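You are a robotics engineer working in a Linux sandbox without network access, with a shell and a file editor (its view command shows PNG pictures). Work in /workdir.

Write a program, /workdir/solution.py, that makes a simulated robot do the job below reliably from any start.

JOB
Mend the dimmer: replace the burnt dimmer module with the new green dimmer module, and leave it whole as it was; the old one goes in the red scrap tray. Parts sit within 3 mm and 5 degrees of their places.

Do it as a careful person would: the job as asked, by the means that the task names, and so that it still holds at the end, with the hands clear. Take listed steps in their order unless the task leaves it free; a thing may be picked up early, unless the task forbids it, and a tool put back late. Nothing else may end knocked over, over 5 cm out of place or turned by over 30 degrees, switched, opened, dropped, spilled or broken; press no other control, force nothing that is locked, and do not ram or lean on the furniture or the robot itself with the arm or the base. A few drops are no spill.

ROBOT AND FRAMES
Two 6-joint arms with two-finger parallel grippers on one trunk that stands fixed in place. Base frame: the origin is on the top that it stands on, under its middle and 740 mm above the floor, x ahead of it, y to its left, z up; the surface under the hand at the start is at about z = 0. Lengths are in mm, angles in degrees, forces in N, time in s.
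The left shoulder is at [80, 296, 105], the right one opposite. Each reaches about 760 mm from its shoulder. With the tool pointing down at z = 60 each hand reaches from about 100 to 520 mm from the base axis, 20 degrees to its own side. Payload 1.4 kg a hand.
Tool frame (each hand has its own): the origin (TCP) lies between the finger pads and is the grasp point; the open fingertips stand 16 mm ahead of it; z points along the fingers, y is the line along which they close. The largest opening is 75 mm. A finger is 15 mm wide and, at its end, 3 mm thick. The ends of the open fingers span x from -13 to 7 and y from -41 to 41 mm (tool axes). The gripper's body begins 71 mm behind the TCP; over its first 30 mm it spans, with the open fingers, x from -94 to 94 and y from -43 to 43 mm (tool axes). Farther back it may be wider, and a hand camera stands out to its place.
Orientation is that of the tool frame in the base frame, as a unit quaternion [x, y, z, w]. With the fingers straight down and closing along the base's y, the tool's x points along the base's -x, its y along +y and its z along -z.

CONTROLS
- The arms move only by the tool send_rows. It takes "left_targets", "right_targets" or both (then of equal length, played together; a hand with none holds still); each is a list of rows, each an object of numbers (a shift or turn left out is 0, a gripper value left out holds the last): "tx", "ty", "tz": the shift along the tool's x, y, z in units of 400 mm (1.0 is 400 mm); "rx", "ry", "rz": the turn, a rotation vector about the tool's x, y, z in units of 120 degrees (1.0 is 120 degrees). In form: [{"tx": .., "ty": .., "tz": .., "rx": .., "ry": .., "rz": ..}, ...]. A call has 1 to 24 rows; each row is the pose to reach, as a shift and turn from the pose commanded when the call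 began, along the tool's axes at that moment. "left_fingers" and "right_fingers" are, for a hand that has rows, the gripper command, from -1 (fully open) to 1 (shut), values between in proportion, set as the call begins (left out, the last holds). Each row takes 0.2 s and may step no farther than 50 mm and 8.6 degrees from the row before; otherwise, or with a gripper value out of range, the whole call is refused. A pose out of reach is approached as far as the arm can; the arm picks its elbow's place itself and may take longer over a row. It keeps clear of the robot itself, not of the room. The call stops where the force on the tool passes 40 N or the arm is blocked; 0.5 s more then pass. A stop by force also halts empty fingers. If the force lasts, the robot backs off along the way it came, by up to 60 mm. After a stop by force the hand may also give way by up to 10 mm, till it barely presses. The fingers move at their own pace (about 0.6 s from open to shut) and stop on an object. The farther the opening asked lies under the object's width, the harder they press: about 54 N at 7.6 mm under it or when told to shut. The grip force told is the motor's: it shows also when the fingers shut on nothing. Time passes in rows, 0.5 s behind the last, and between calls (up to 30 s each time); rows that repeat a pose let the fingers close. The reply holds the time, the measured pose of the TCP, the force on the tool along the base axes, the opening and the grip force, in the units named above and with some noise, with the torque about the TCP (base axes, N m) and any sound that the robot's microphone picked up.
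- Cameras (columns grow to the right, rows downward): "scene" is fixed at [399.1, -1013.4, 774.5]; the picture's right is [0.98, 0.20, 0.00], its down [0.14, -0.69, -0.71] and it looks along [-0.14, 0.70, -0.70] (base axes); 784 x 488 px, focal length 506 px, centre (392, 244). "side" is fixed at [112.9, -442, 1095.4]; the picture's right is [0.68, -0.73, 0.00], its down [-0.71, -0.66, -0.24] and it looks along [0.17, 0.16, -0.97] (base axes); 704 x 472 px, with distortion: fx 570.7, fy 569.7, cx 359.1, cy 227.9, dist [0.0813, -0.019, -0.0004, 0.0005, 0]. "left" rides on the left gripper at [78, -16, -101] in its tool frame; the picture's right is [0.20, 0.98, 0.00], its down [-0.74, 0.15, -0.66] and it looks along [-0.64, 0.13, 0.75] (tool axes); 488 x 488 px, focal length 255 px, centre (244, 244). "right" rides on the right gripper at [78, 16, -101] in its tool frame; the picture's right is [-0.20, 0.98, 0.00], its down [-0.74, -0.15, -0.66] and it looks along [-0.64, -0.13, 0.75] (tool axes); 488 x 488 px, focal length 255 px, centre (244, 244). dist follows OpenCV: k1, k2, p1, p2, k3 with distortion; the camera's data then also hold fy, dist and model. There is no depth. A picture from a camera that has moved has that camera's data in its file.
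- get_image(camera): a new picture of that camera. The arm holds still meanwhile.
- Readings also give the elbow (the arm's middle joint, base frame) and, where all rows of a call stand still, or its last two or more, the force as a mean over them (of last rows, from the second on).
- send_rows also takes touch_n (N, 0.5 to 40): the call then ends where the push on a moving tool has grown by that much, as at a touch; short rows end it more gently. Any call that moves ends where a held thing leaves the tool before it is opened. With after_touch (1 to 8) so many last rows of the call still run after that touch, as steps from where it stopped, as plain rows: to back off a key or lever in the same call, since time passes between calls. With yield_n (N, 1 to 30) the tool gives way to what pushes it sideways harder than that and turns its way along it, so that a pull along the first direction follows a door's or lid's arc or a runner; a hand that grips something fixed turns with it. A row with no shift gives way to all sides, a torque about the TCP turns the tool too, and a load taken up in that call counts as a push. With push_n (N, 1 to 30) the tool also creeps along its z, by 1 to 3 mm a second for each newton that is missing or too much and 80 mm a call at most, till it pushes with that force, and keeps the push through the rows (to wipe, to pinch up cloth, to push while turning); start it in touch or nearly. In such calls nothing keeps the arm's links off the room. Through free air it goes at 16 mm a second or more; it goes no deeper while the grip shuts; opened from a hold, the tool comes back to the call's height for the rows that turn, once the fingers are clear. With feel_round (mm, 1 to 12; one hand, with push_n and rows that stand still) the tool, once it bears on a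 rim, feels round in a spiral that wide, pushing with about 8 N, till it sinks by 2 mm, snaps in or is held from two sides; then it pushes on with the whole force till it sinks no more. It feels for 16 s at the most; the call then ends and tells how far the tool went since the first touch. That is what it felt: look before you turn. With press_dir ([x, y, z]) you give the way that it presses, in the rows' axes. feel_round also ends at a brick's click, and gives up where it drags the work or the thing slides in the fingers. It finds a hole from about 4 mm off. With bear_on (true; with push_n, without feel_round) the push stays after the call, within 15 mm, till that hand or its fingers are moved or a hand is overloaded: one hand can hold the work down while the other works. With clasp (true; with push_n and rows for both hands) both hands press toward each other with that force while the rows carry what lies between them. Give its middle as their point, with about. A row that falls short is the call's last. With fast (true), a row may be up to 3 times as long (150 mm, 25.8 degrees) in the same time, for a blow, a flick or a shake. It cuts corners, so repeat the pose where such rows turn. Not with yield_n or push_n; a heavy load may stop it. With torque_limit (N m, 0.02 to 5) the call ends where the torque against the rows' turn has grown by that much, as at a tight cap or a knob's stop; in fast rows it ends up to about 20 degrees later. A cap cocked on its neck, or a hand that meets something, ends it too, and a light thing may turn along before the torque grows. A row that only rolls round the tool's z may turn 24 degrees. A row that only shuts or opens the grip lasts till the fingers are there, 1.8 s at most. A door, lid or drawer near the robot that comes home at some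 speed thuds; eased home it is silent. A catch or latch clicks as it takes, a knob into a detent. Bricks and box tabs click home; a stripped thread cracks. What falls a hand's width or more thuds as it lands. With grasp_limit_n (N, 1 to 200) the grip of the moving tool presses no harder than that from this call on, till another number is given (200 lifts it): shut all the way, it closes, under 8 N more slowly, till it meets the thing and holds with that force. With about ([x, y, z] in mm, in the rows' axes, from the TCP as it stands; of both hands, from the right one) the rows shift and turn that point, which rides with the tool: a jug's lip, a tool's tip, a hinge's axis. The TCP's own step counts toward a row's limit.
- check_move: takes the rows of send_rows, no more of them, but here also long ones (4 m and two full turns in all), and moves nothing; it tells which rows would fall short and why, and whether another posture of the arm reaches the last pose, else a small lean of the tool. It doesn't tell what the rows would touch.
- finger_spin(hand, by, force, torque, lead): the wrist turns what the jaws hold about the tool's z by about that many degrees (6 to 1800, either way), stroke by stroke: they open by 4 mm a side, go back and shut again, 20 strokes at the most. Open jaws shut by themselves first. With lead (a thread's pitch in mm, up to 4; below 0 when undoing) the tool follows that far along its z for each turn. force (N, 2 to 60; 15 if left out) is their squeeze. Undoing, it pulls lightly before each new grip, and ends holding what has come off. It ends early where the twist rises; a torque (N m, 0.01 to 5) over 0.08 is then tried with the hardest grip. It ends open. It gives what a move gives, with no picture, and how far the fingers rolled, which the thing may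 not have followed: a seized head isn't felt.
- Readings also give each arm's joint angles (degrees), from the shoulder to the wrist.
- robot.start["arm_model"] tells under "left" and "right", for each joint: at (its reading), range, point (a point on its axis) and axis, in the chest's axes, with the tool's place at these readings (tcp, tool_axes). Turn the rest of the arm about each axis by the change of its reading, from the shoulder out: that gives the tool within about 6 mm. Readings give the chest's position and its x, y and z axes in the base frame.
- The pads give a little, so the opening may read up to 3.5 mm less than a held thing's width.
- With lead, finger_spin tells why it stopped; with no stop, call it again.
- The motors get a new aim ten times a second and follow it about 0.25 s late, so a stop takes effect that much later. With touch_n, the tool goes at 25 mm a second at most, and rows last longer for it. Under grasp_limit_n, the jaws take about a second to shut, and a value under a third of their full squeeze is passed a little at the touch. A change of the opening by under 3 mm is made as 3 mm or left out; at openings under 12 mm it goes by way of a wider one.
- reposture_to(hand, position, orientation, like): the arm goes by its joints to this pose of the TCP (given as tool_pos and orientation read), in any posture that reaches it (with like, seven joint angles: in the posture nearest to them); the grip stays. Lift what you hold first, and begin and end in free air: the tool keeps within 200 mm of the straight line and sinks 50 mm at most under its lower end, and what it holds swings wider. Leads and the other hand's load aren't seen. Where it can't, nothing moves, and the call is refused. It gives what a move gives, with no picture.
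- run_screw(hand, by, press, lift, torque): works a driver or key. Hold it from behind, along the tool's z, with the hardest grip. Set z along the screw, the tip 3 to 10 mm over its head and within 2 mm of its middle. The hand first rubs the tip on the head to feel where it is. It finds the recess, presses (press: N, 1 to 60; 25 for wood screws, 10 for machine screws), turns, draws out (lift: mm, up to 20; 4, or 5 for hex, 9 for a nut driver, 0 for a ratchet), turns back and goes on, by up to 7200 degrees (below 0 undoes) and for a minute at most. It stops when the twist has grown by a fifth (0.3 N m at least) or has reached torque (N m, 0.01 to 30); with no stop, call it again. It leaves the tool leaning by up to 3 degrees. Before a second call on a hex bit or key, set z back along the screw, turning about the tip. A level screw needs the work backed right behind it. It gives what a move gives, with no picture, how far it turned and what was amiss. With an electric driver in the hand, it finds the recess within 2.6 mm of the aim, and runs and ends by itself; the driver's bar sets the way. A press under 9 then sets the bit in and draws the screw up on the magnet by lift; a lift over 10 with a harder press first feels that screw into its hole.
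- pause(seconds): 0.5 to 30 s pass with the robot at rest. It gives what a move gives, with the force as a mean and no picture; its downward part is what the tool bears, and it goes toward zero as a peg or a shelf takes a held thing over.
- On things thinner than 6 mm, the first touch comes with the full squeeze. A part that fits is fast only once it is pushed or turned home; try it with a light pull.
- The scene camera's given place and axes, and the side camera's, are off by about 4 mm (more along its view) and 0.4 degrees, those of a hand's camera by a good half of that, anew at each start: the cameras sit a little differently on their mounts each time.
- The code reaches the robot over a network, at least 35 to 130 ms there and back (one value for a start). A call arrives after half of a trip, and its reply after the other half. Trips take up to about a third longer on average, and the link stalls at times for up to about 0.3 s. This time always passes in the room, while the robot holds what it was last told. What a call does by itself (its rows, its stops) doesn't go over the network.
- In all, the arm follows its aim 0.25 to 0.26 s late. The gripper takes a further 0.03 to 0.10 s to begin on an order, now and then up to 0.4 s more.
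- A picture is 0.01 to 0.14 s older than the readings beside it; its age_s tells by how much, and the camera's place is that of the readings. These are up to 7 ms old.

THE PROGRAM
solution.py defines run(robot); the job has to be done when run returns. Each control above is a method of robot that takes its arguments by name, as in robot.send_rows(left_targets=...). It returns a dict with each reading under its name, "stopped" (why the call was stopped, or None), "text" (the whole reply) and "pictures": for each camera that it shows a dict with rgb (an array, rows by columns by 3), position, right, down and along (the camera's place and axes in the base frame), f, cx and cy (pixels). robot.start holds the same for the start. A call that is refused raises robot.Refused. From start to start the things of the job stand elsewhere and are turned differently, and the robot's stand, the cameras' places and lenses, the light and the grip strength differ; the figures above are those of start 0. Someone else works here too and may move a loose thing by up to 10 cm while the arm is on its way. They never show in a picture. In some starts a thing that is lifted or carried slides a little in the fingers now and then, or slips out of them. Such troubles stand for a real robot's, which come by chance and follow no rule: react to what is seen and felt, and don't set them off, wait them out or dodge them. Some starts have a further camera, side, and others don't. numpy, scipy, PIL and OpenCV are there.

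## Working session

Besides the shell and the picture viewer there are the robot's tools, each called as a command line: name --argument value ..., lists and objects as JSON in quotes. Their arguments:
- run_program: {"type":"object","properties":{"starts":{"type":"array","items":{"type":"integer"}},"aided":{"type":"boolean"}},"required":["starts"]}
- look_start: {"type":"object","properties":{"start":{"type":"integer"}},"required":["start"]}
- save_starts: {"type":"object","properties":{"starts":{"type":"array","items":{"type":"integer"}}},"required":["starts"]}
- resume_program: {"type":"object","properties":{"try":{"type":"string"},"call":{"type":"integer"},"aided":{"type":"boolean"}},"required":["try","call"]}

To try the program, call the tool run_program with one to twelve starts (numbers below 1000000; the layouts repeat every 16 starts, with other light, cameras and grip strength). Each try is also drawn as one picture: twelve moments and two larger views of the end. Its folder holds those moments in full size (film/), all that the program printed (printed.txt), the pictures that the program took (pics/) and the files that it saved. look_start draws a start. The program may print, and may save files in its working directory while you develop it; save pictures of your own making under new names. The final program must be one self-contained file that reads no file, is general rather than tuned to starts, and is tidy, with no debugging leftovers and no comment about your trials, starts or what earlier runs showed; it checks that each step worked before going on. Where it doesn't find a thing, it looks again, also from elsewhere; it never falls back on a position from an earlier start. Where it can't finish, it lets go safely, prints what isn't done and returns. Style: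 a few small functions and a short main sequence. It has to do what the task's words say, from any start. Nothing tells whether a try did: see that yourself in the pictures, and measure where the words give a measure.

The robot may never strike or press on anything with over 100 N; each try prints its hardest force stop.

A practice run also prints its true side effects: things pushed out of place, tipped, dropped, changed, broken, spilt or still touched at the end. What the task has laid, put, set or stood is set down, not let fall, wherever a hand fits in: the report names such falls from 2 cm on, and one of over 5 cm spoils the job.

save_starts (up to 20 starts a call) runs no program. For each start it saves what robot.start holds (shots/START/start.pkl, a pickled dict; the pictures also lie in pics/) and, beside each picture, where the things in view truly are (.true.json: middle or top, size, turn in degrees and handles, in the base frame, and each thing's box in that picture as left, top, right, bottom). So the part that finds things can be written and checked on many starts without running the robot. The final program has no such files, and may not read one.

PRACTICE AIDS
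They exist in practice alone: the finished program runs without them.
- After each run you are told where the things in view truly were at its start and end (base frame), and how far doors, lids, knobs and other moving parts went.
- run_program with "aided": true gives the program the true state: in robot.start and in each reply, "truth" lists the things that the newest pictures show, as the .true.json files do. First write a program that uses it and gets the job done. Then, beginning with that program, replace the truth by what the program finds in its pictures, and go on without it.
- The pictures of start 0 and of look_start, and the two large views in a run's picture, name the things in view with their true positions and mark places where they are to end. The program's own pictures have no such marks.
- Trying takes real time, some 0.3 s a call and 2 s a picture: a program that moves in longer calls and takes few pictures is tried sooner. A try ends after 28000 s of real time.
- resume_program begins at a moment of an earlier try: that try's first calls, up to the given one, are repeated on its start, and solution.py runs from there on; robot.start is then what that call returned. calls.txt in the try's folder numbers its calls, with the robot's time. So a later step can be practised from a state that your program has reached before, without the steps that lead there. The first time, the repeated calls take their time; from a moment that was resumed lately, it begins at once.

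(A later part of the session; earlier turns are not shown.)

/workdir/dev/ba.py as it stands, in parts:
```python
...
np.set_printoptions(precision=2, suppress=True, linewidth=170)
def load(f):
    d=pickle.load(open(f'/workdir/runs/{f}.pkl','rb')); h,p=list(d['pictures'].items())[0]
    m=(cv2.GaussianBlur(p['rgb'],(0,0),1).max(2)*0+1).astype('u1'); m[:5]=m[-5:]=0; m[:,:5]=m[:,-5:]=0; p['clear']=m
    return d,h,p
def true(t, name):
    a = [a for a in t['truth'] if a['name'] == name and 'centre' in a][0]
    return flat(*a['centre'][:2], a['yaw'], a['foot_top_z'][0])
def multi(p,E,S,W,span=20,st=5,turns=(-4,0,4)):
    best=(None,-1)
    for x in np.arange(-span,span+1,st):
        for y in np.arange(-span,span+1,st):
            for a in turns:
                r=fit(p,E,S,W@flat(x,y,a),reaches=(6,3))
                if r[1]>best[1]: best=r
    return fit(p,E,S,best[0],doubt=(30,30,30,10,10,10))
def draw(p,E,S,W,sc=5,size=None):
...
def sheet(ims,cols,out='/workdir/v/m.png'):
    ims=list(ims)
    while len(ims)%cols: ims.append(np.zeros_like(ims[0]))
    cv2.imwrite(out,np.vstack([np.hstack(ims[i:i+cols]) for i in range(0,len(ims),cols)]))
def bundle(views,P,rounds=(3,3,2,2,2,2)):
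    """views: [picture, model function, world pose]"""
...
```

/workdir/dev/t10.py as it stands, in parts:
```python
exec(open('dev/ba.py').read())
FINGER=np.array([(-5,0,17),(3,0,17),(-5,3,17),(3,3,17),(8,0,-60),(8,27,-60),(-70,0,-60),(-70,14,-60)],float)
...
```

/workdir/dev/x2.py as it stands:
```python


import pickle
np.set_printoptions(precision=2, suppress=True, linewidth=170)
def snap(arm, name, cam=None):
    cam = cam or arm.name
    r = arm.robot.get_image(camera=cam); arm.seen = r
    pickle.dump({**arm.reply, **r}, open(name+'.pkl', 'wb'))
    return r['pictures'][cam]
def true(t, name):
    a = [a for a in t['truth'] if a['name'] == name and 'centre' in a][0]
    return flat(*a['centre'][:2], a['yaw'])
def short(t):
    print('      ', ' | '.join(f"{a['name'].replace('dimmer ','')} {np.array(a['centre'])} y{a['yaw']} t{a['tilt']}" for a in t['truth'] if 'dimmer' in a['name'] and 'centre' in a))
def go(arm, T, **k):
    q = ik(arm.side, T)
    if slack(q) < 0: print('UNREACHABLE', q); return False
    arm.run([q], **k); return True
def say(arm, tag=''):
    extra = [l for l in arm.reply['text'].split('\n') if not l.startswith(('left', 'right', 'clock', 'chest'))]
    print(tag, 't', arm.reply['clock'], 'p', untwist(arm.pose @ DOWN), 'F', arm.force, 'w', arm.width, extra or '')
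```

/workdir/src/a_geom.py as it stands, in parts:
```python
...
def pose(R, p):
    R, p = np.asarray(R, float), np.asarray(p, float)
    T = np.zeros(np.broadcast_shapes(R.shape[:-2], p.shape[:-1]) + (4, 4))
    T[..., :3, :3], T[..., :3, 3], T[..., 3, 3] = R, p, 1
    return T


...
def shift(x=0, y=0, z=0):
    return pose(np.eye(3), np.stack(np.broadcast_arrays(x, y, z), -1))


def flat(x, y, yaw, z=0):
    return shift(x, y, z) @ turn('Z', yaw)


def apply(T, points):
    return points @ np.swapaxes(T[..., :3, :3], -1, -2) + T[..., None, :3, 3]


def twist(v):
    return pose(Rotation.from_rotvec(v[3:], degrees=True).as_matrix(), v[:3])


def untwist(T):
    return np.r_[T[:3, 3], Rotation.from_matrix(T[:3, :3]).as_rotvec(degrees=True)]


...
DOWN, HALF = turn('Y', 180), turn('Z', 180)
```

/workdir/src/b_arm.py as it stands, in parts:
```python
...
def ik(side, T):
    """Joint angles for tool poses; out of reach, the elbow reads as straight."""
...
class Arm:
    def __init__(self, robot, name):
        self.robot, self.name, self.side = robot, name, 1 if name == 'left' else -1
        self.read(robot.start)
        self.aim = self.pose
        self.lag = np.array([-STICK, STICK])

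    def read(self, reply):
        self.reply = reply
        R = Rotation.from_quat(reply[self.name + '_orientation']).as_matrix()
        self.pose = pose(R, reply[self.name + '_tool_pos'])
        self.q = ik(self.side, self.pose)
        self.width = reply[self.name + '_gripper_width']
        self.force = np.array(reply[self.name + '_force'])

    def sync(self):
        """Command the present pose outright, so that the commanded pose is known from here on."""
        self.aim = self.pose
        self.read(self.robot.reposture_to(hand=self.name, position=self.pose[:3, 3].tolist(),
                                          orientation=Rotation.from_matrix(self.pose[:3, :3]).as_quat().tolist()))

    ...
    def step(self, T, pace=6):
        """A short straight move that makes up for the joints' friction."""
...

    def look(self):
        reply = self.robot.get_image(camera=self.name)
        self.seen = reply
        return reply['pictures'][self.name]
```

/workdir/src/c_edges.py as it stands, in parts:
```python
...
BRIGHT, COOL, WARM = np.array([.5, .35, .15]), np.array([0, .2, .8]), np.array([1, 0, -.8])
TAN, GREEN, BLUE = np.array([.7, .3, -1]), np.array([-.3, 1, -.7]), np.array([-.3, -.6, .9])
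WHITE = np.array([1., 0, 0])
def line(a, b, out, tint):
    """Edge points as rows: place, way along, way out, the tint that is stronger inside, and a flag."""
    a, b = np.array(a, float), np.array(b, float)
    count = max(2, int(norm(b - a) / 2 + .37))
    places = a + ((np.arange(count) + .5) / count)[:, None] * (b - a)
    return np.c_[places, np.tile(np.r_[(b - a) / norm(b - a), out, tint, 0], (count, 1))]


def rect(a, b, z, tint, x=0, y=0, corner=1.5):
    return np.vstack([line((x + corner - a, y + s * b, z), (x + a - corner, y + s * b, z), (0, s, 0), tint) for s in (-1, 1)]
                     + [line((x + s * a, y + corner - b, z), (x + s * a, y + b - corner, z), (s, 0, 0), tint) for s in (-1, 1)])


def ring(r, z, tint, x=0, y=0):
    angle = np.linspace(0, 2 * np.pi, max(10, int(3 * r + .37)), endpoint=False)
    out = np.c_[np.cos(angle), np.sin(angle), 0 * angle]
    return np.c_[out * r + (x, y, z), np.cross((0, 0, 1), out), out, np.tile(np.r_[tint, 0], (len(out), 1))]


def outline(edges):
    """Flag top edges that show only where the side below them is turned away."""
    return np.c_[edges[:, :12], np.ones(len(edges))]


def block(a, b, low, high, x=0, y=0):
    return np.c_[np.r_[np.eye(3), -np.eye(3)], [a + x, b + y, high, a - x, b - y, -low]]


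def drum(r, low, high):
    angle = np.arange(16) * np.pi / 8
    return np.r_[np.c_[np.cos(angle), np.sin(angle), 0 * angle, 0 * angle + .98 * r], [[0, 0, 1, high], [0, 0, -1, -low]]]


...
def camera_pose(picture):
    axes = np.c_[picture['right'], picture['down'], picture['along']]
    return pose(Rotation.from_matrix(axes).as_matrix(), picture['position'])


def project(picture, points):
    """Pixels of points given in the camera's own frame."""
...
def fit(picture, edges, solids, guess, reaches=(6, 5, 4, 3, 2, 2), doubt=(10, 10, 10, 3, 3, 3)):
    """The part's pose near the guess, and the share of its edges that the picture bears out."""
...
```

View /workdir/v/m.png

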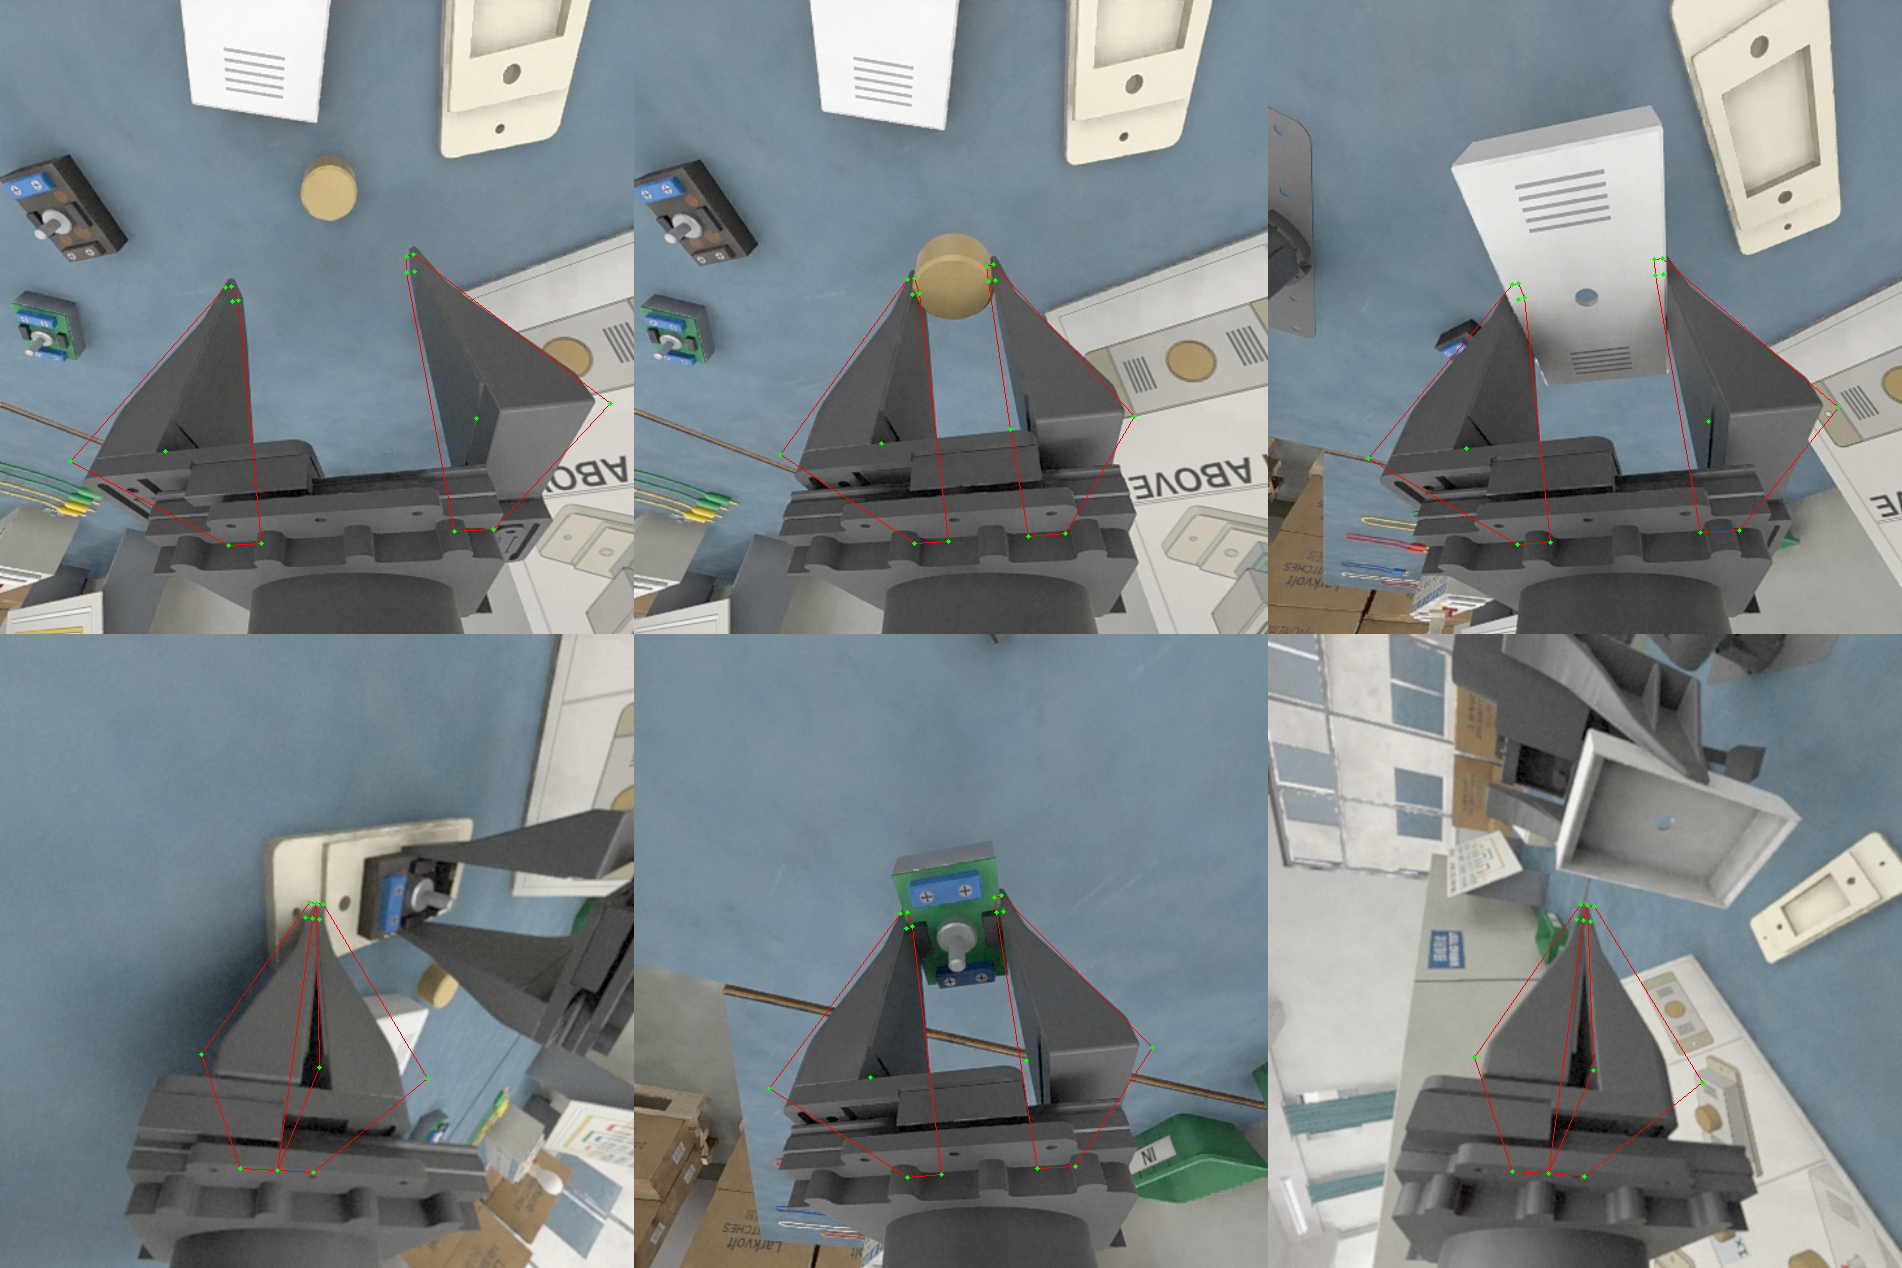

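```bash
cd /workdir; cat >> src/c_edges.py <<'EOF'


def blank_out(picture, T, points, margin):
    """Take the outline of these points, carried by pose T, out of what the picture shows clearly."""
    pixels = project(picture, apply(inv(camera_pose(picture)) @ T, points))
    hull = cv2.convexHull(np.int32(pixels.clip(-2000, 2000)))
    cv2.fillPoly(picture['clear'], [hull], 0)
    cv2.polylines(picture['clear'], [hull], True, 0, 2 * margin)
EOF
python - <<'EOF'
s=open('dev/ba.py').read()
s=s.replace("p['clear']=m\n","""p['clear']=m
    if h in ('left','right'):
        m[335:]=0; T=pose(Rotation.from_quat(d[h+'_orientation']).as_matrix(),d[h+'_tool_pos']); w=d[h+'_gripper_width']
        if norm((inv(T)@camera_pose(p))[:3,3]-(78,0,-101))<20:
            for s in (-1,1): blank_out(p,T,(FINGER+(0,w/2,0))*(1,s,1),3)
""")
s=s.replace("def load(f):","FINGER=np.array([(5,0,17),(5,3,17),(8,27,-60),(-70,0,-60)],float)\ndef load(f):")
open('dev/ba.py','w').write(s)
EOF
cat > dev/t11.py <<'EOF'
exec(open('dev/ba.py').read())
def cover(ct,v0,v1,vb,hr,zt,z=0,**k):
    E=[outline(rect(52.5,29.5,z+zt,BRIGHT)),ring(hr,z+25,-BRIGHT)]
    for s in (-1,1):
        E+=[line((s*v1,-vb,z+25),(s*v1,vb,z+25),(s,0,0),-BRIGHT),line((s*v0,-vb,z+25),(s*v0,vb,z+25),(-s,0,0),-BRIGHT)]
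    return E,[block(52.5,29.5,z,z+zt)]
def loose(**k):
    E,S=cover(**k); return np.vstack(E+[rect(52.5,29.5,0,WARM)]),S
def knob(kr,kz,kb,z=0,**k):
    return np.vstack([outline(ring(kr,z+kz,TAN)),ring(kb,z,TAN)]),[drum(16,z,z+17)]
def ears(ze,**k):
    E=[outline(rect(73,29.5,ze,BRIGHT,corner=8)),rect(73,29.5,0,WARM,corner=8)]+[ring(2.12,ze+.3,-BRIGHT,s*63) for s in (-1,1)]
    return E,[block(73,29.5,0,ze)]
def closed(zc,zk,**k):
    E,S=cover(z=zc,**k); E2,S2=ears(**k); E3,S3=knob(z=zk,**k)
    E=np.vstack(E+E2+[E3]); return E,S+S2+S3
P=dict(ct=0,v0=29.3,v1=44.7,vb=13,hr=4.3,zt=24.6,kr=15.5,kz=17.3,kb=16,ze=7.1,zc=7.5,zk=33.5)
views=[]
import glob
for f,m,name in [('016_start12/cover5',loose,'dimmer cover'),('016_start12/cover0',loose,'dimmer cover'),('016_start12/cover1',loose,'dimmer cover'),('011_start12/d7',loose,'dimmer cover'),('011_start12/d8',loose,'dimmer cover'),('012_start12/d3',loose,'dimmer cover')]+[(g[5:-4],closed,'dimmer base') for g in sorted(glob.glob('runs/002_start8/a?.pkl')+glob.glob('runs/005_start12/c?.pkl'))]+[(f'016_start12/knob{i}',knob,'dimmer knob') for i in (0,1,5)]:
    d,h,p=load(f)
    if h not in ('left','right'): continue
    try: W0=true(d,name)
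    except IndexError: continue
    W,q=multi(p,*m(**P),W0,20,turns=(-4,0,4)); print(f,h,q,untwist(inv(W0)@W))
    if q>.6: views.append([p,m,W])
P=bundle(views,P,(3,3,3,2,2,2,2,2,2))
sheet([draw(p,*m(**P),W,size=450) for p,m,W in views],4)
EOF
time python dev/t11.py
```

```text
016_start12/cover5 right 1.0 [-4.42  3.24 -1.97  0.63  1.89 -1.02]
016_start12/cover0 right 0.968609865470852 [-2.83  4.42 -2.4   1.11  1.83 -1.47]
016_start12/cover1 right 0.9534883720930233 [-2.98  3.93 -2.27  1.05  1.84 -1.47]
011_start12/d7 right 0.9820627802690582 [-8.19  3.95 -4.25  1.07  1.99 -1.03]
011_start12/d8 right 0.9502262443438914 [-7.47  3.79 -4.8   1.23  1.86 -1.05]
012_start12/d3 right 0.9417040358744395 [-8.08  2.77 -3.61  1.03  1.97 -1.17]Traceback (most recent call last):
  File "/workdir/dev/t11.py", line 21, in <module>
    d,h,p=load(f)
          ~~~~^^^
  File "<string>", line 9, in load
KeyError: 'right_orientation'

real	0m10.016s
user	0m8.305s
sys	0m1.886s
```

View /workdir/v/m.png

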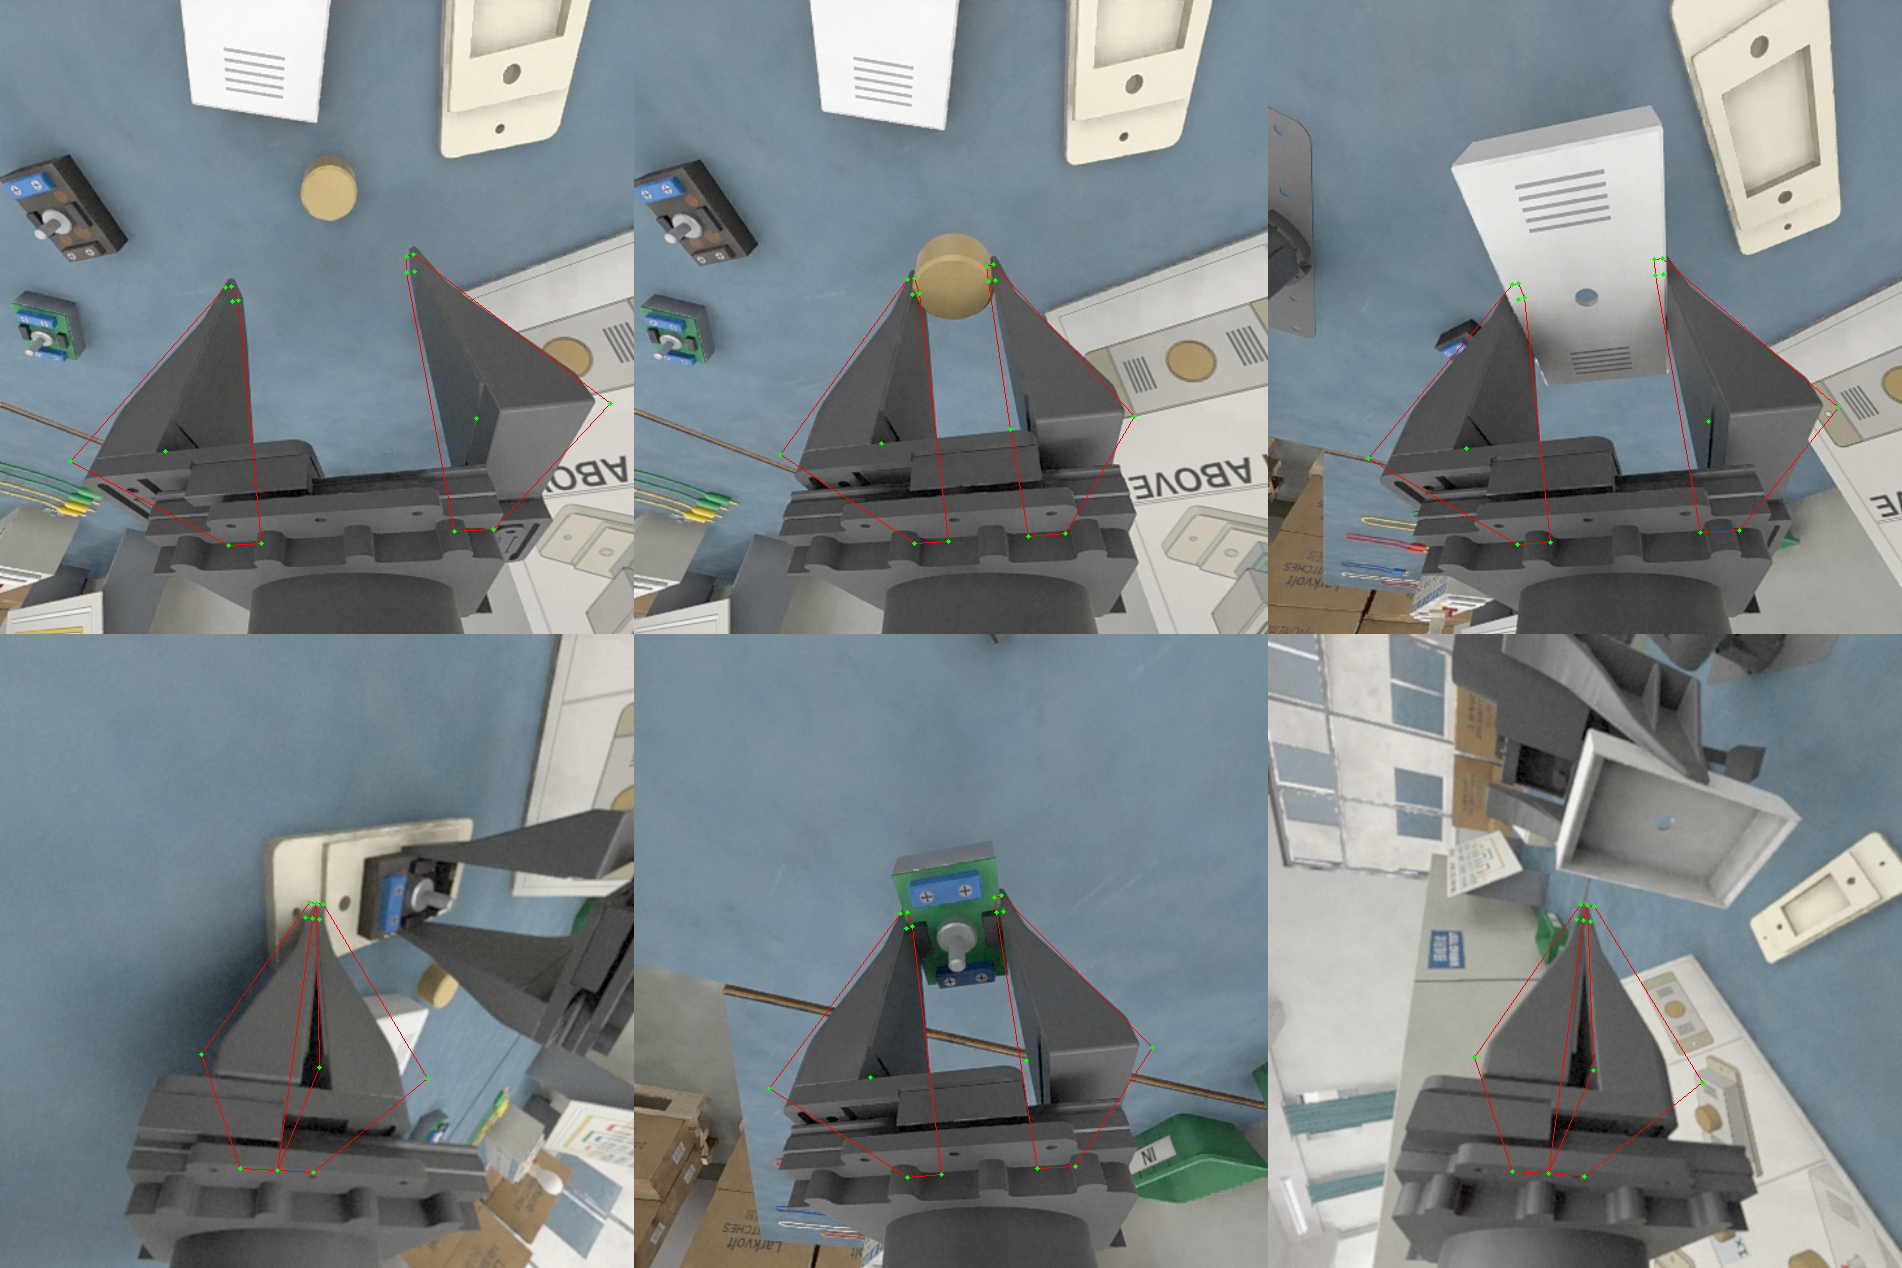

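```bash
cd /workdir; sed -i "s/    if h in ('left','right'):/    if h+'_orientation' in d:/" dev/ba.py; time python dev/t11.py
```

```text
016_start12/cover5 right 1.0 [-4.42  3.24 -1.97  0.63  1.89 -1.02]
016_start12/cover0 right 0.968609865470852 [-2.83  4.42 -2.4   1.11  1.83 -1.47]
016_start12/cover1 right 0.9534883720930233 [-2.98  3.93 -2.27  1.05  1.84 -1.47]
011_start12/d7 right 0.9820627802690582 [-8.19  3.95 -4.25  1.07  1.99 -1.03]
011_start12/d8 right 0.9502262443438914 [-7.47  3.79 -4.8   1.23  1.86 -1.05]
012_start12/d3 right 0.9417040358744395 [-8.08  2.77 -3.61  1.03  1.97 -1.17]
002_start8/a0 right 0.8950437317784257 [ 3.74 -6.47  2.11 -2.18 -1.07 -0.33]
002_start8/a1 right 0.9093959731543624 [ 7.86 -3.4   0.98 -2.01 -1.52 -0.46]
002_start8/a2 right 0.9202898550724637 [ 7.28 -2.62  0.54 -2.29 -1.68 -0.51]
005_start12/c0 right 0.9201388888888888 [-4.71  6.4  -1.62  1.42  1.61 -1.69]
005_start12/c1 left 0.4708171206225681 [ 13.39 -32.34  -1.58  -4.68   2.63  -3.94]
005_start12/c2 left 0.22522522522522523 [  6.29 -20.9    0.72   4.31   0.2    2.08]
005_start12/c3 left 0.22935779816513763 [  8.87 -14.83   2.     3.16   2.68   5.93]
005_start12/c4 right 0.8760330578512396 [-4.96  4.41 -1.94  1.44  1.86 -1.67]
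016_start12/knob0 right 0.94 [ 0.74  3.03 -5.82  0.14  1.86  4.02]
016_start12/knob1 right 1.0 [ 0.58  3.43 -5.92 -0.42  1.52 -4.01]
016_start12/knob5 right 0.96 [-3.55  6.11  0.55  0.77 -4.61 -4.01]
res [0.1  0.16 0.15 0.1  0.09 0.1  0.21 0.12 0.11 0.13 0.1  0.05 0.06 0.11]
{'ct': (0.0, 0.95), 'v0': (29.17, 0.02), 'v1': (44.64, 0.02), 'vb': (13.0, 0.95), 'hr': (4.19, 0.02), 'zt': (23.94, 0.04), 'kr': (15.65, 0.06), 'kz': (16.05, 0.3), 'kb': (15.58, 0.06), 'ze': (7.43, 0.28), 'zc': (8.58, 0.26), 'zk': (34.33, 0.31)}
real	0m25.448s
user	0m22.408s
sys	0m4.709s
```

View /workdir/v/m.png

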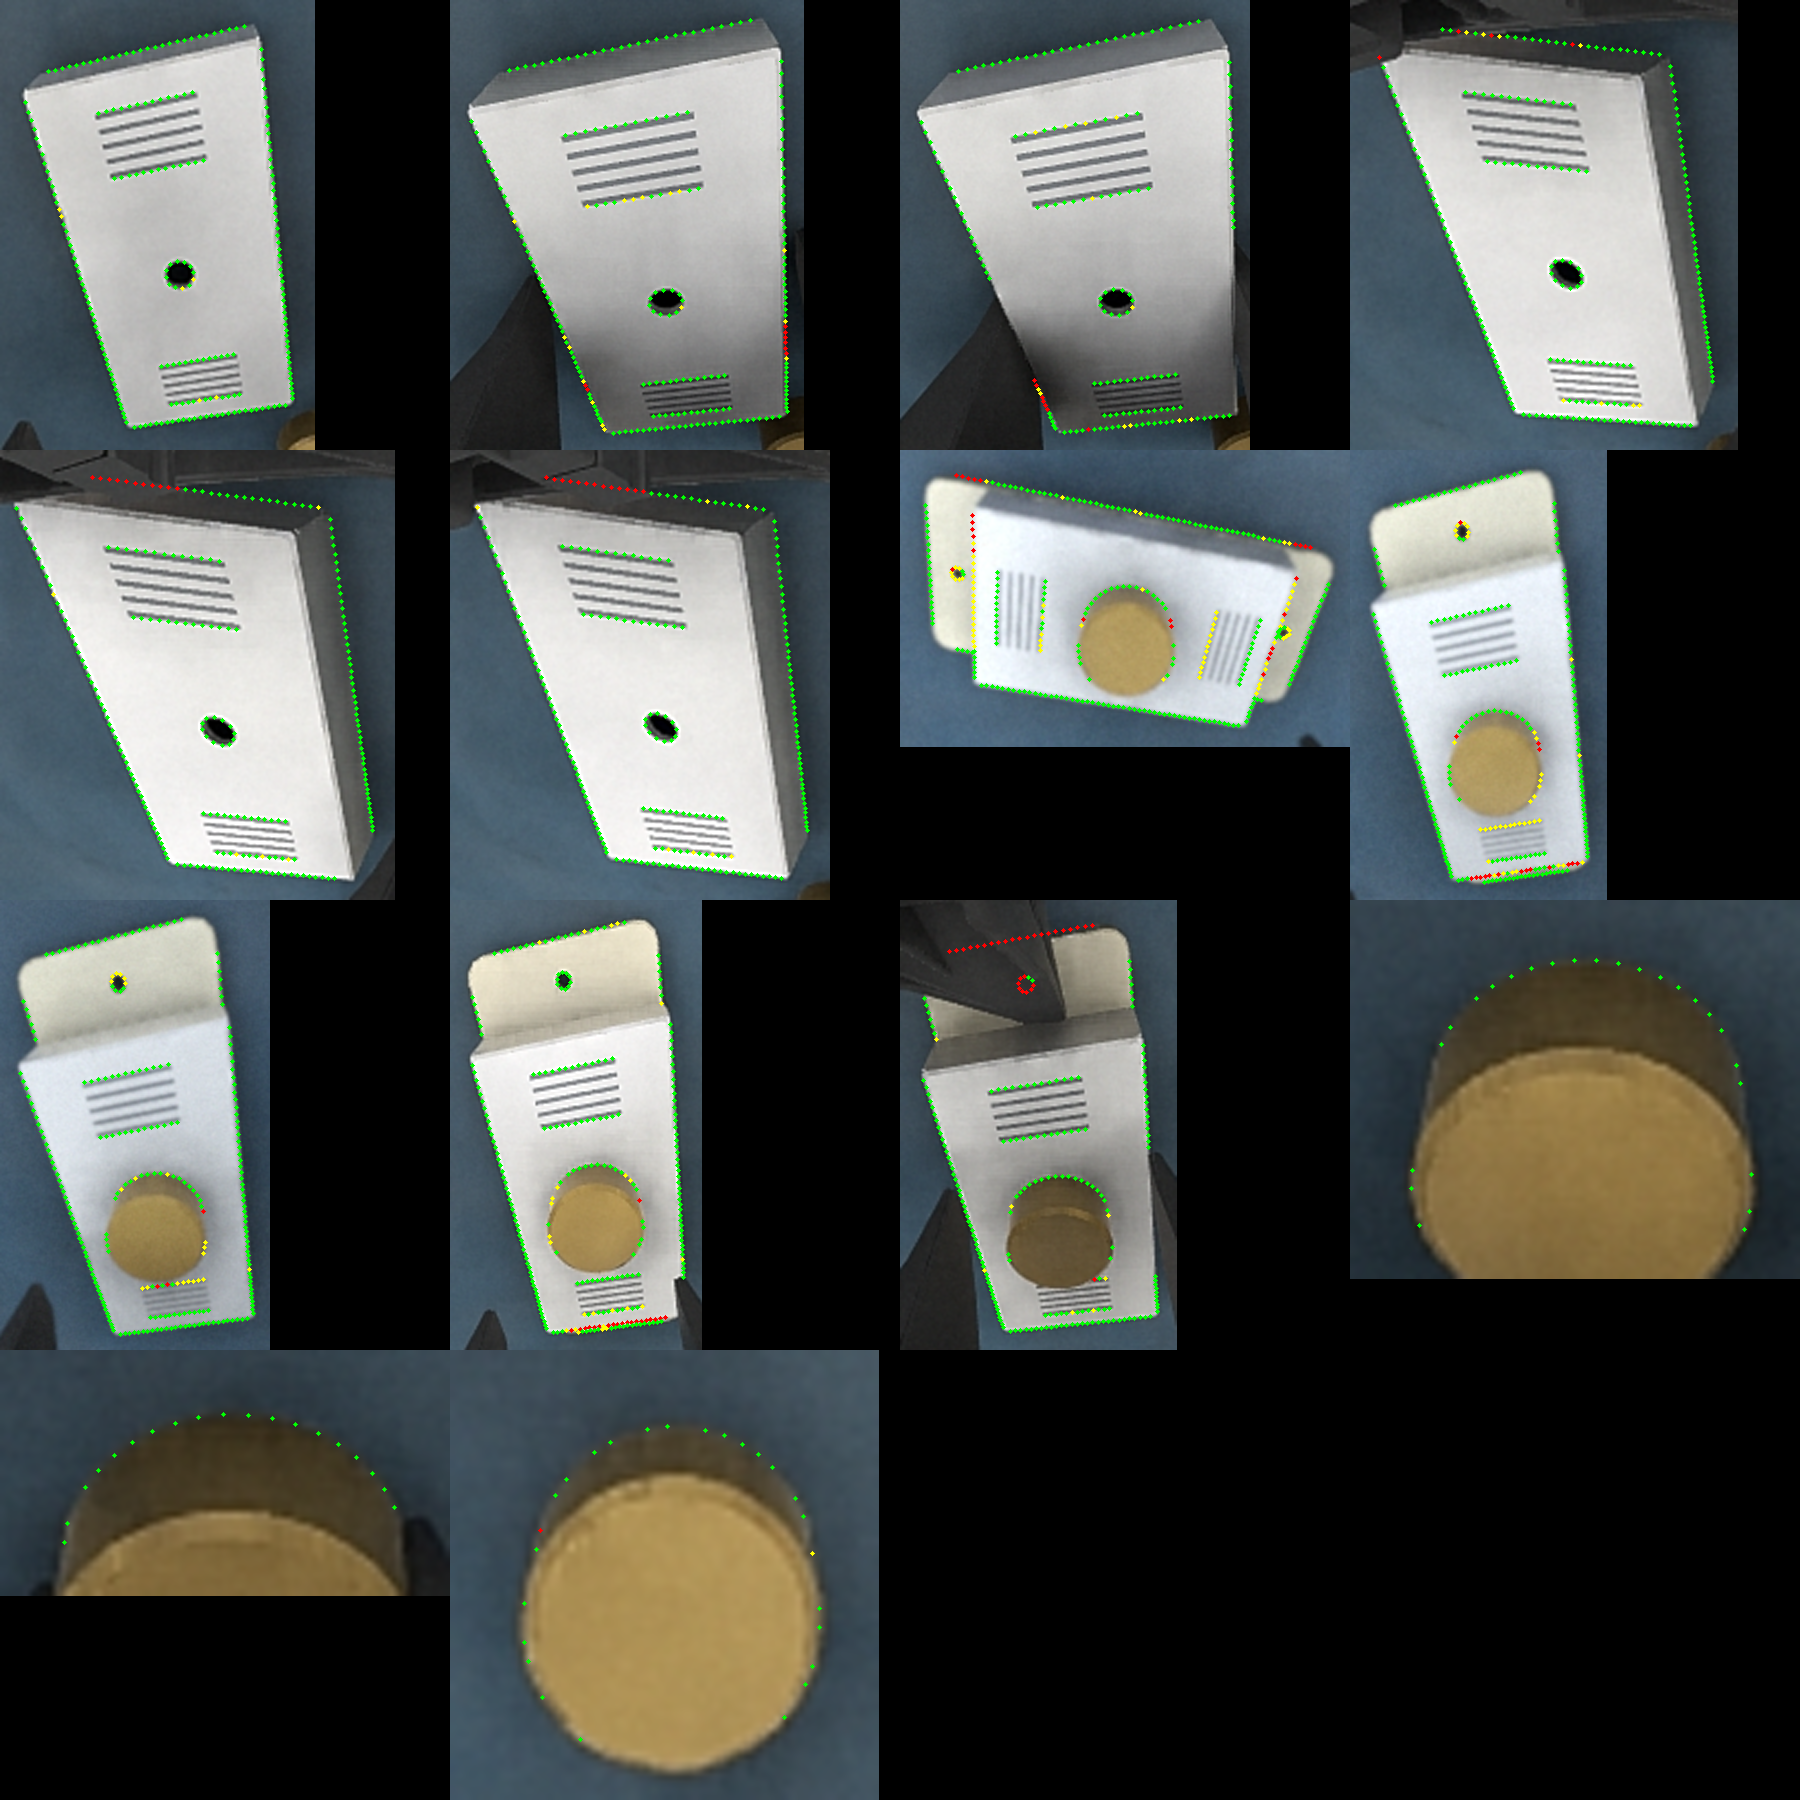

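```bash
cd /workdir; sed -i 's/\[drum(16,z,z+17)\]/[drum(15.5,z,z+15)]/' dev/t11.py; python dev/t11.py | tail -5
cat > dev/t7.py <<'EOF'
exec(open('dev/ba.py').read())
def module(zb,ba,bb,tx,ta,tb,zt,sx,sy,sr,zs,cy,ca,cb,zc,rd,zd,rs,zz,zl,**k):
    E=[outline(rect(ba,bb,zb,GREEN)),rect(ba,bb,zl,GREEN),outline(ring(rd,zd,WHITE)),outline(ring(rs,zz,WHITE)),rect(29,19,0,-COOL)]; S=[block(29,19,0,zl),block(ba,bb,zl,zb),drum(rd,zb,zd),drum(2.9,zd,37)]
    for s in (-1,1):
        E+=[outline(rect(ta,tb,zt,BLUE,s*tx,0,1)),rect(ta,tb,zb,BLUE,s*tx,0,1),rect(ca,cb,zb,-GREEN,0,s*cy,1)]+[ring(sr,zs,WHITE,s*sx,t*sy) for t in (-1,1)]
        S+=[block(ta,tb,zb,zt,s*tx),block(ca,cb,zb,20.4,0,s*cy)]
    return np.vstack(E),S
P=dict(zb=16.8,ba=29,bb=19,zl=15.5,tx=21.75,ta=4.3,tb=13,zt=22.4,sx=21.7,sy=7,sr=2.6,zs=23,cy=13.75,ca=7.8,cb=2.8,zc=20,rd=7.7,zd=21.5,rs=3,zz=38)
views=[]
for f in [f'014_start12/g{i}' for i in range(9)]+['016_start12/mod0','016_start12/mod1','016_start12/mod5']:
    d,h,p=load(f); E,S=module(**P)
    W,q=multi(p,E,S,true(d,'green dimmer module'),10); print(q,untwist(inv(true(d,'green dimmer module'))@W)); views.append([p,module,W])
P=bundle(views,P,(2,)*12)
sheet([draw(p,*module(**P),W,size=450) for p,_,W in views],4)
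EOF
python dev/t7.py
```

```text
016_start12/knob0 right 0.9615384615384616 [ 0.64  3.1  -5.71  0.75  2.23 -0.02]
016_start12/knob1 right 0.975 [ 0.59  3.36 -6.   -0.7   1.64  0.01]
016_start12/knob5 right 0.9629629629629629 [-3.64  6.04  0.79  0.3  -4.79 -0.02]
res [0.1  0.16 0.16 0.1  0.1  0.1  0.2  0.12 0.12 0.15 0.13 0.11 0.11 0.09]
{'ct': (0.0, 0.95), 'v0': (29.16, 0.02), 'v1': (44.63, 0.02), 'vb': (13.0, 0.95), 'hr': (4.19, 0.02), 'zt': (23.94, 0.04), 'kr': (15.62, 0.04), 'kz': (15.61, 0.14), 'kb': (15.66, 0.04), 'ze': (7.51, 0.28), 'zc': (8.71, 0.27), 'zk': (34.73, 0.29)}
0.8986928104575164 [ 3.69  1.1  -0.01  0.04 -1.69 -1.84]
0.9860627177700348 [ 3.84  0.47 -0.92  0.25 -1.16 -1.8 ]
0.7424242424242424 [ 0.97  1.16 -1.86  0.1  -1.16 -1.78]
0.8273381294964028 [-1.26 -0.66 -1.02 -0.3   0.04 -1.49]
0.7300380228136882 [-1.19 -2.73 -1.92 -0.88  1.3  -1.04]
0.8456140350877193 [-2.99 -3.64 -1.84 -0.46 -0.59 -1.88]
0.8803418803418803 [ 3.18  1.26  0.52  0.49 -0.75 -1.47]
0.9083969465648855 [ 5.77  1.51  0.29  0.95 -1.26 -0.94]
0.900990099009901 [ 0.8  -1.07 -0.07 -0.73 -1.35 -2.15]
0.9471830985915493 [ 4.22 -0.75 -1.48  0.27 -1.32 -1.86]
0.8952879581151832 [ 5.13 -0.32 -1.59  0.51 -1.35 -1.58]
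0.8963210702341137 [ 2.75  0.84  0.15  0.07 -1.65 -1.21]
res [0.14 0.12 0.22 0.19 0.22 0.23 0.2  0.2  0.17 0.15 0.19 0.17]
{'zb': (16.57, 0.15), 'ba': (29.09, 0.07), 'bb': (19.06, 0.04), 'zl': (15.5, 0.16), 'tx': (22.0, 0.05), 'ta': (4.22, 0.02), 'tb': (12.82, 0.03), 'zt': (22.36, 0.17), 'sx': (21.94, 0.06), 'sy': (6.99, 0.02), 'sr': (2.6, 0.01), 'zs': (22.67, 0.17), 'cy': (13.91, 0.04), 'ca': (7.78, 0.04), 'cb': (2.82, 0.02), 'zc': (20.0, 0.95), 'rd': (7.4, 0.04), 'zd': (22.1, 0.18), 'rs': (2.53, 0.06), 'zz': (37.31, 0.22)}
```

```bash
cd /workdir; cat > src/e_parts.py <<'EOF'


# ---------------------------------------------------------------- the parts, each with its origin under its middle

class Shape:
    def __init__(self, edges, solids, half):
        self.edges, self.solids, self.half = np.vstack(edges), solids, np.array(half, float)

    def under(self, top, z):
        """This shape with another one seated on it at height z."""
        lifted = [solid + np.c_[0 * solid[:, :3], z * solid[:, 2]] for solid in top.solids]
        return Shape([self.edges, top.edges + z * np.eye(13)[2]], self.solids + lifted,
                     np.maximum(self.half, top.half + (0, 0, z)))


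BOTH = (-1, 1)
FLOOR, EAR, RIM, SHAFT, KNOB_SEAT = 4, 8, 12, 43, 34
PLATE = Shape([outline(rect(73, 29.5, 7.5, BRIGHT, corner=8)), rect(73, 29.5, .3, WARM, corner=8)]
              + [ring(2.1, 7.8, -BRIGHT, 63 * s) for s in BOTH], [block(73, 29.5, 0, 7.5)], (73, 29.5, EAR))
BASE = Shape([PLATE.edges, rect(29.3, 19.3, RIM, -BRIGHT)] + [ring(3.8, RIM, -BRIGHT, 39 * s) for s in BOTH],
             PLATE.solids + [block(49.8, 26.8, EAR, 11.5)], (73, 29.5, RIM))
MODULE = Shape([outline(rect(29.1, 19.05, 16.6, GREEN)), rect(29.1, 19.05, 15.5, GREEN), rect(29, 19, 0, -COOL),
                outline(ring(7.4, 22.1, WHITE)), outline(ring(2.55, 37.3, WHITE))]
               + [edges for s in BOTH for edges in (
                   outline(rect(4.2, 12.8, 22.4, BLUE, 22 * s, 0, 1)), rect(4.2, 12.8, 16.6, BLUE, 22 * s, 0, 1),
                   rect(7.8, 2.8, 16.6, -GREEN, 0, 13.9 * s, 1), *(ring(2.6, 22.7, WHITE, 22 * s, 7 * t) for t in BOTH))],
               [block(29, 19, 0, 16.6), drum(7.4, 16, 22), drum(2.9, 22, 37)]
               + [block(4.2, 12.8, 16, 22.4, 22 * s) for s in BOTH] + [block(7.8, 2.8, 16, 20.4, 0, 13.9 * s) for s in BOTH],
               (29, 19, 23))
LID = Shape([outline(rect(52.5, 29.5, 23.9, BRIGHT)), ring(4.2, 25, -BRIGHT)]
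            + [line((x * s, -13, 25), (x * s, 13, 25), (out * s, 0, 0), -BRIGHT) for s in BOTH
               for x, out in ((29.2, -1), (44.6, 1))], [block(52.5, 29.5, 0, 23.9)], (52.5, 29.5, 25))
COVER = Shape([LID.edges, rect(52.5, 29.5, 0, WARM)], LID.solids, LID.half)
KNOB = Shape([outline(ring(15.7, 16, TAN)), ring(15.7, 0, TAN)], [drum(15.5, 0, 15)], (16, 16, 18))
FINGER = np.array([(5, 0, 17), (5, 3, 17), (8, 27, -60), (-70, 0, -60)], float)


def corners(half):
    return np.array([(x, y, z) for x in BOTH for y in BOTH for z in (0, 1)]) * half
EOF
python - <<'EOF'
s=open('/workdir/src/b_arm.py').read()
s=s[:s.index('    def look(self):')]+'''    def look(self):
        picture = self.robot.get_image(camera=self.name)['pictures'][self.name]
        self.pose = camera_pose(picture) @ inv(self.mount)
        self.q = ik(self.side, self.pose)
        picture['clear'] = np.zeros(picture['rgb'].shape[:2], 'u1')
        picture['clear'][5:335, 5:-5] = 1
        for s in BOTH:
            blank_out(picture, self.pose, (FINGER + (0, self.width / 2, 0)) * (1, s, 1), 3)
        return picture
'''
s=s.replace("        self.aim = self.pose\n        self.lag","        self.aim = self.pose\n        self.mount = MOUNTS[name]\n        self.lag")
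open('/workdir/src/b_arm.py','w').write(s)
import pickle,numpy as np
exec(open('/workdir/src/a_geom.py').read());exec(open('/workdir/src/c_edges.py').read())
np.set_printoptions(precision=2,suppress=True)
for n in (0,1,2,3,12,17,1000):
    d=pickle.load(open(f'/workdir/shots/{n}/start.pkl','rb'))
    for h in ('left','right'):
        T=pose(Rotation.from_quat(d[h+'_orientation']).as_matrix(),d[h+'_tool_pos']); print(n,h,untwist(inv(T)@camera_pose(d['pictures'][h])),end='')
    print()
print({k:v for k,v in d['pictures']['left'].items() if k!='rgb'}); print({k:v for k,v in d['pictures']['side'].items() if k!='rgb'})
EOF
```

```text
0 left [  77.53  -17.02 -100.64  -34.35  -27.87   74.72]0 right [  78.6    16.12 -100.57  -29.47  -36.22   96.76]
1 left [  78.21  -16.91 -100.67  -34.43  -27.9    74.68]1 right [  78.73   16.62 -100.32  -29.57  -36.27   96.82]
2 left [  77.14  -15.66 -100.6   -34.4   -27.88   74.7 ]2 right [  78.06   15.61 -100.35  -29.65  -36.2    96.91]
3 left [  77.45  -15.62 -100.89  -34.31  -28.03   74.57]3 right [  77.51   15.65 -100.45  -29.45  -36.3    96.82]
12 left [  77.64  -17.46 -100.59  -34.3   -27.97   74.72]12 right [  78.99   15.9  -100.16  -29.62  -36.23   96.81]
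17 left [  79.32  -16.82 -100.96  -34.39  -28.03   74.64]17 right [  78.34   16.62 -100.53  -29.54  -36.38   96.81]
1000 left [  79.08  -16.53 -100.8   -34.43  -27.95   74.75]1000 right [  78.23   16.41 -100.57  -29.59  -36.15   96.87]
{'position': array([308.4, 205.2, 242. ]), 'right': array([-0.2 ,  0.98, -0.  ]), 'down': array([0.75, 0.15, 0.64]), 'along': array([ 0.63,  0.13, -0.77]), 'f': 254.8, 'cx': 244.0, 'cy': 244.0, 'age_s': 0.042}
{'position': array([ 116.8, -120.4, 1043.4]), 'right': array([-0.48, -0.88,  0.  ]), 'down': array([-0.86,  0.47, -0.2 ]), 'along': array([ 0.17, -0.1 , -0.98]), 'f': 567.0, 'cx': 359.1, 'cy': 227.9, 'fy': 566.0, 'dist': array([ 0.08, -0.02, -0.  ,  0.  ,  0.  ]), 'model': 'radial', 'age_s': 0.052}
```

```bash
cd /workdir; python - <<'EOF'
s=open('/workdir/src/b_arm.py').read()
s=s.replace("self.mount = MOUNTS[name]","self.mount = shift(78.2, -16.3 * self.side, -100.6) @ twist(np.r_[0, 0, 0, CAMERA_TURN[name]])")
s=s.replace("STICK = ","CAMERA_TURN = {'left': (-34.37, -27.95, 74.7), 'right': (-29.55, -36.25, 96.82)}\nSTICK = ")
open('/workdir/src/b_arm.py','w').write(s)
EOF
cat >> dev/x2.py <<'EOF'
def keep(p, name): pickle.dump({'pictures': {'cam': p}}, open(name+'.pkl', 'wb'))
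def seek(p, shape, W, span=12):
    best = max((fit(p, shape.edges, shape.solids, W @ shift(x, y), reaches=(6, 3)) for x in np.arange(-span, span+1, 6) for y in np.arange(-span, span+1, 6)), key=lambda r: r[1])
    return fit(p, shape.edges, shape.solids, best[0])
EOF
cat > dev/e12.py <<'EOF'
def run(robot):
    R = Arm(robot, 'right'); R.sync()
    D = flat(314, -79, -32); go(R, D @ shift(z=100) @ DOWN); go(R, D @ shift(z=50) @ DOWN)
    p = R.look(); D, q = seek(p, BASE, D); print(q); T0 = R.pose; D0 = D
    for i in range(10):
        R.read(robot.pause(seconds=.5)); a = untwist(inv(T0) @ R.pose)
        p = R.look(); D, q = fit(p, BASE.edges, BASE.solids, D)
        print('read', a[:3], 'cam', untwist(inv(T0) @ R.pose)[:3], 'seen', untwist(inv(T0) @ D0 @ inv(D) @ R.pose), R.reply['right_joint angles'])
    print(p['right'].tolist(), p['position'].tolist())
    rng = np.random.default_rng(1)
    for i in range(14):
        T = T0 @ shift(*rng.normal(size=3)*1.5); R.step(T); a = untwist(inv(T) @ R.pose)
        p = R.look(); D, q = fit(p, BASE.edges, BASE.solids, D)
        print('read', a[:3], 'cam', untwist(inv(T) @ R.pose)[:3], 'seen', untwist(inv(T) @ D0 @ inv(D) @ R.pose))
EOF
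cat > mk.sh <<'EOF'
#!/bin/bash
cd /workdir; cat src/a_geom.py src/b_arm.py src/c_edges.py src/d_room.py src/e_parts.py dev/x2.py "$@" > solution.py; python -c "exec(open('/workdir/solution.py').read())"
EOF
chmod +x mk.sh; ./mk.sh dev/e12.py; tail -2 runs/016_start12/calls.txt
```

```text
206 258.8 s send_rows
207 258.9 s get_image
```

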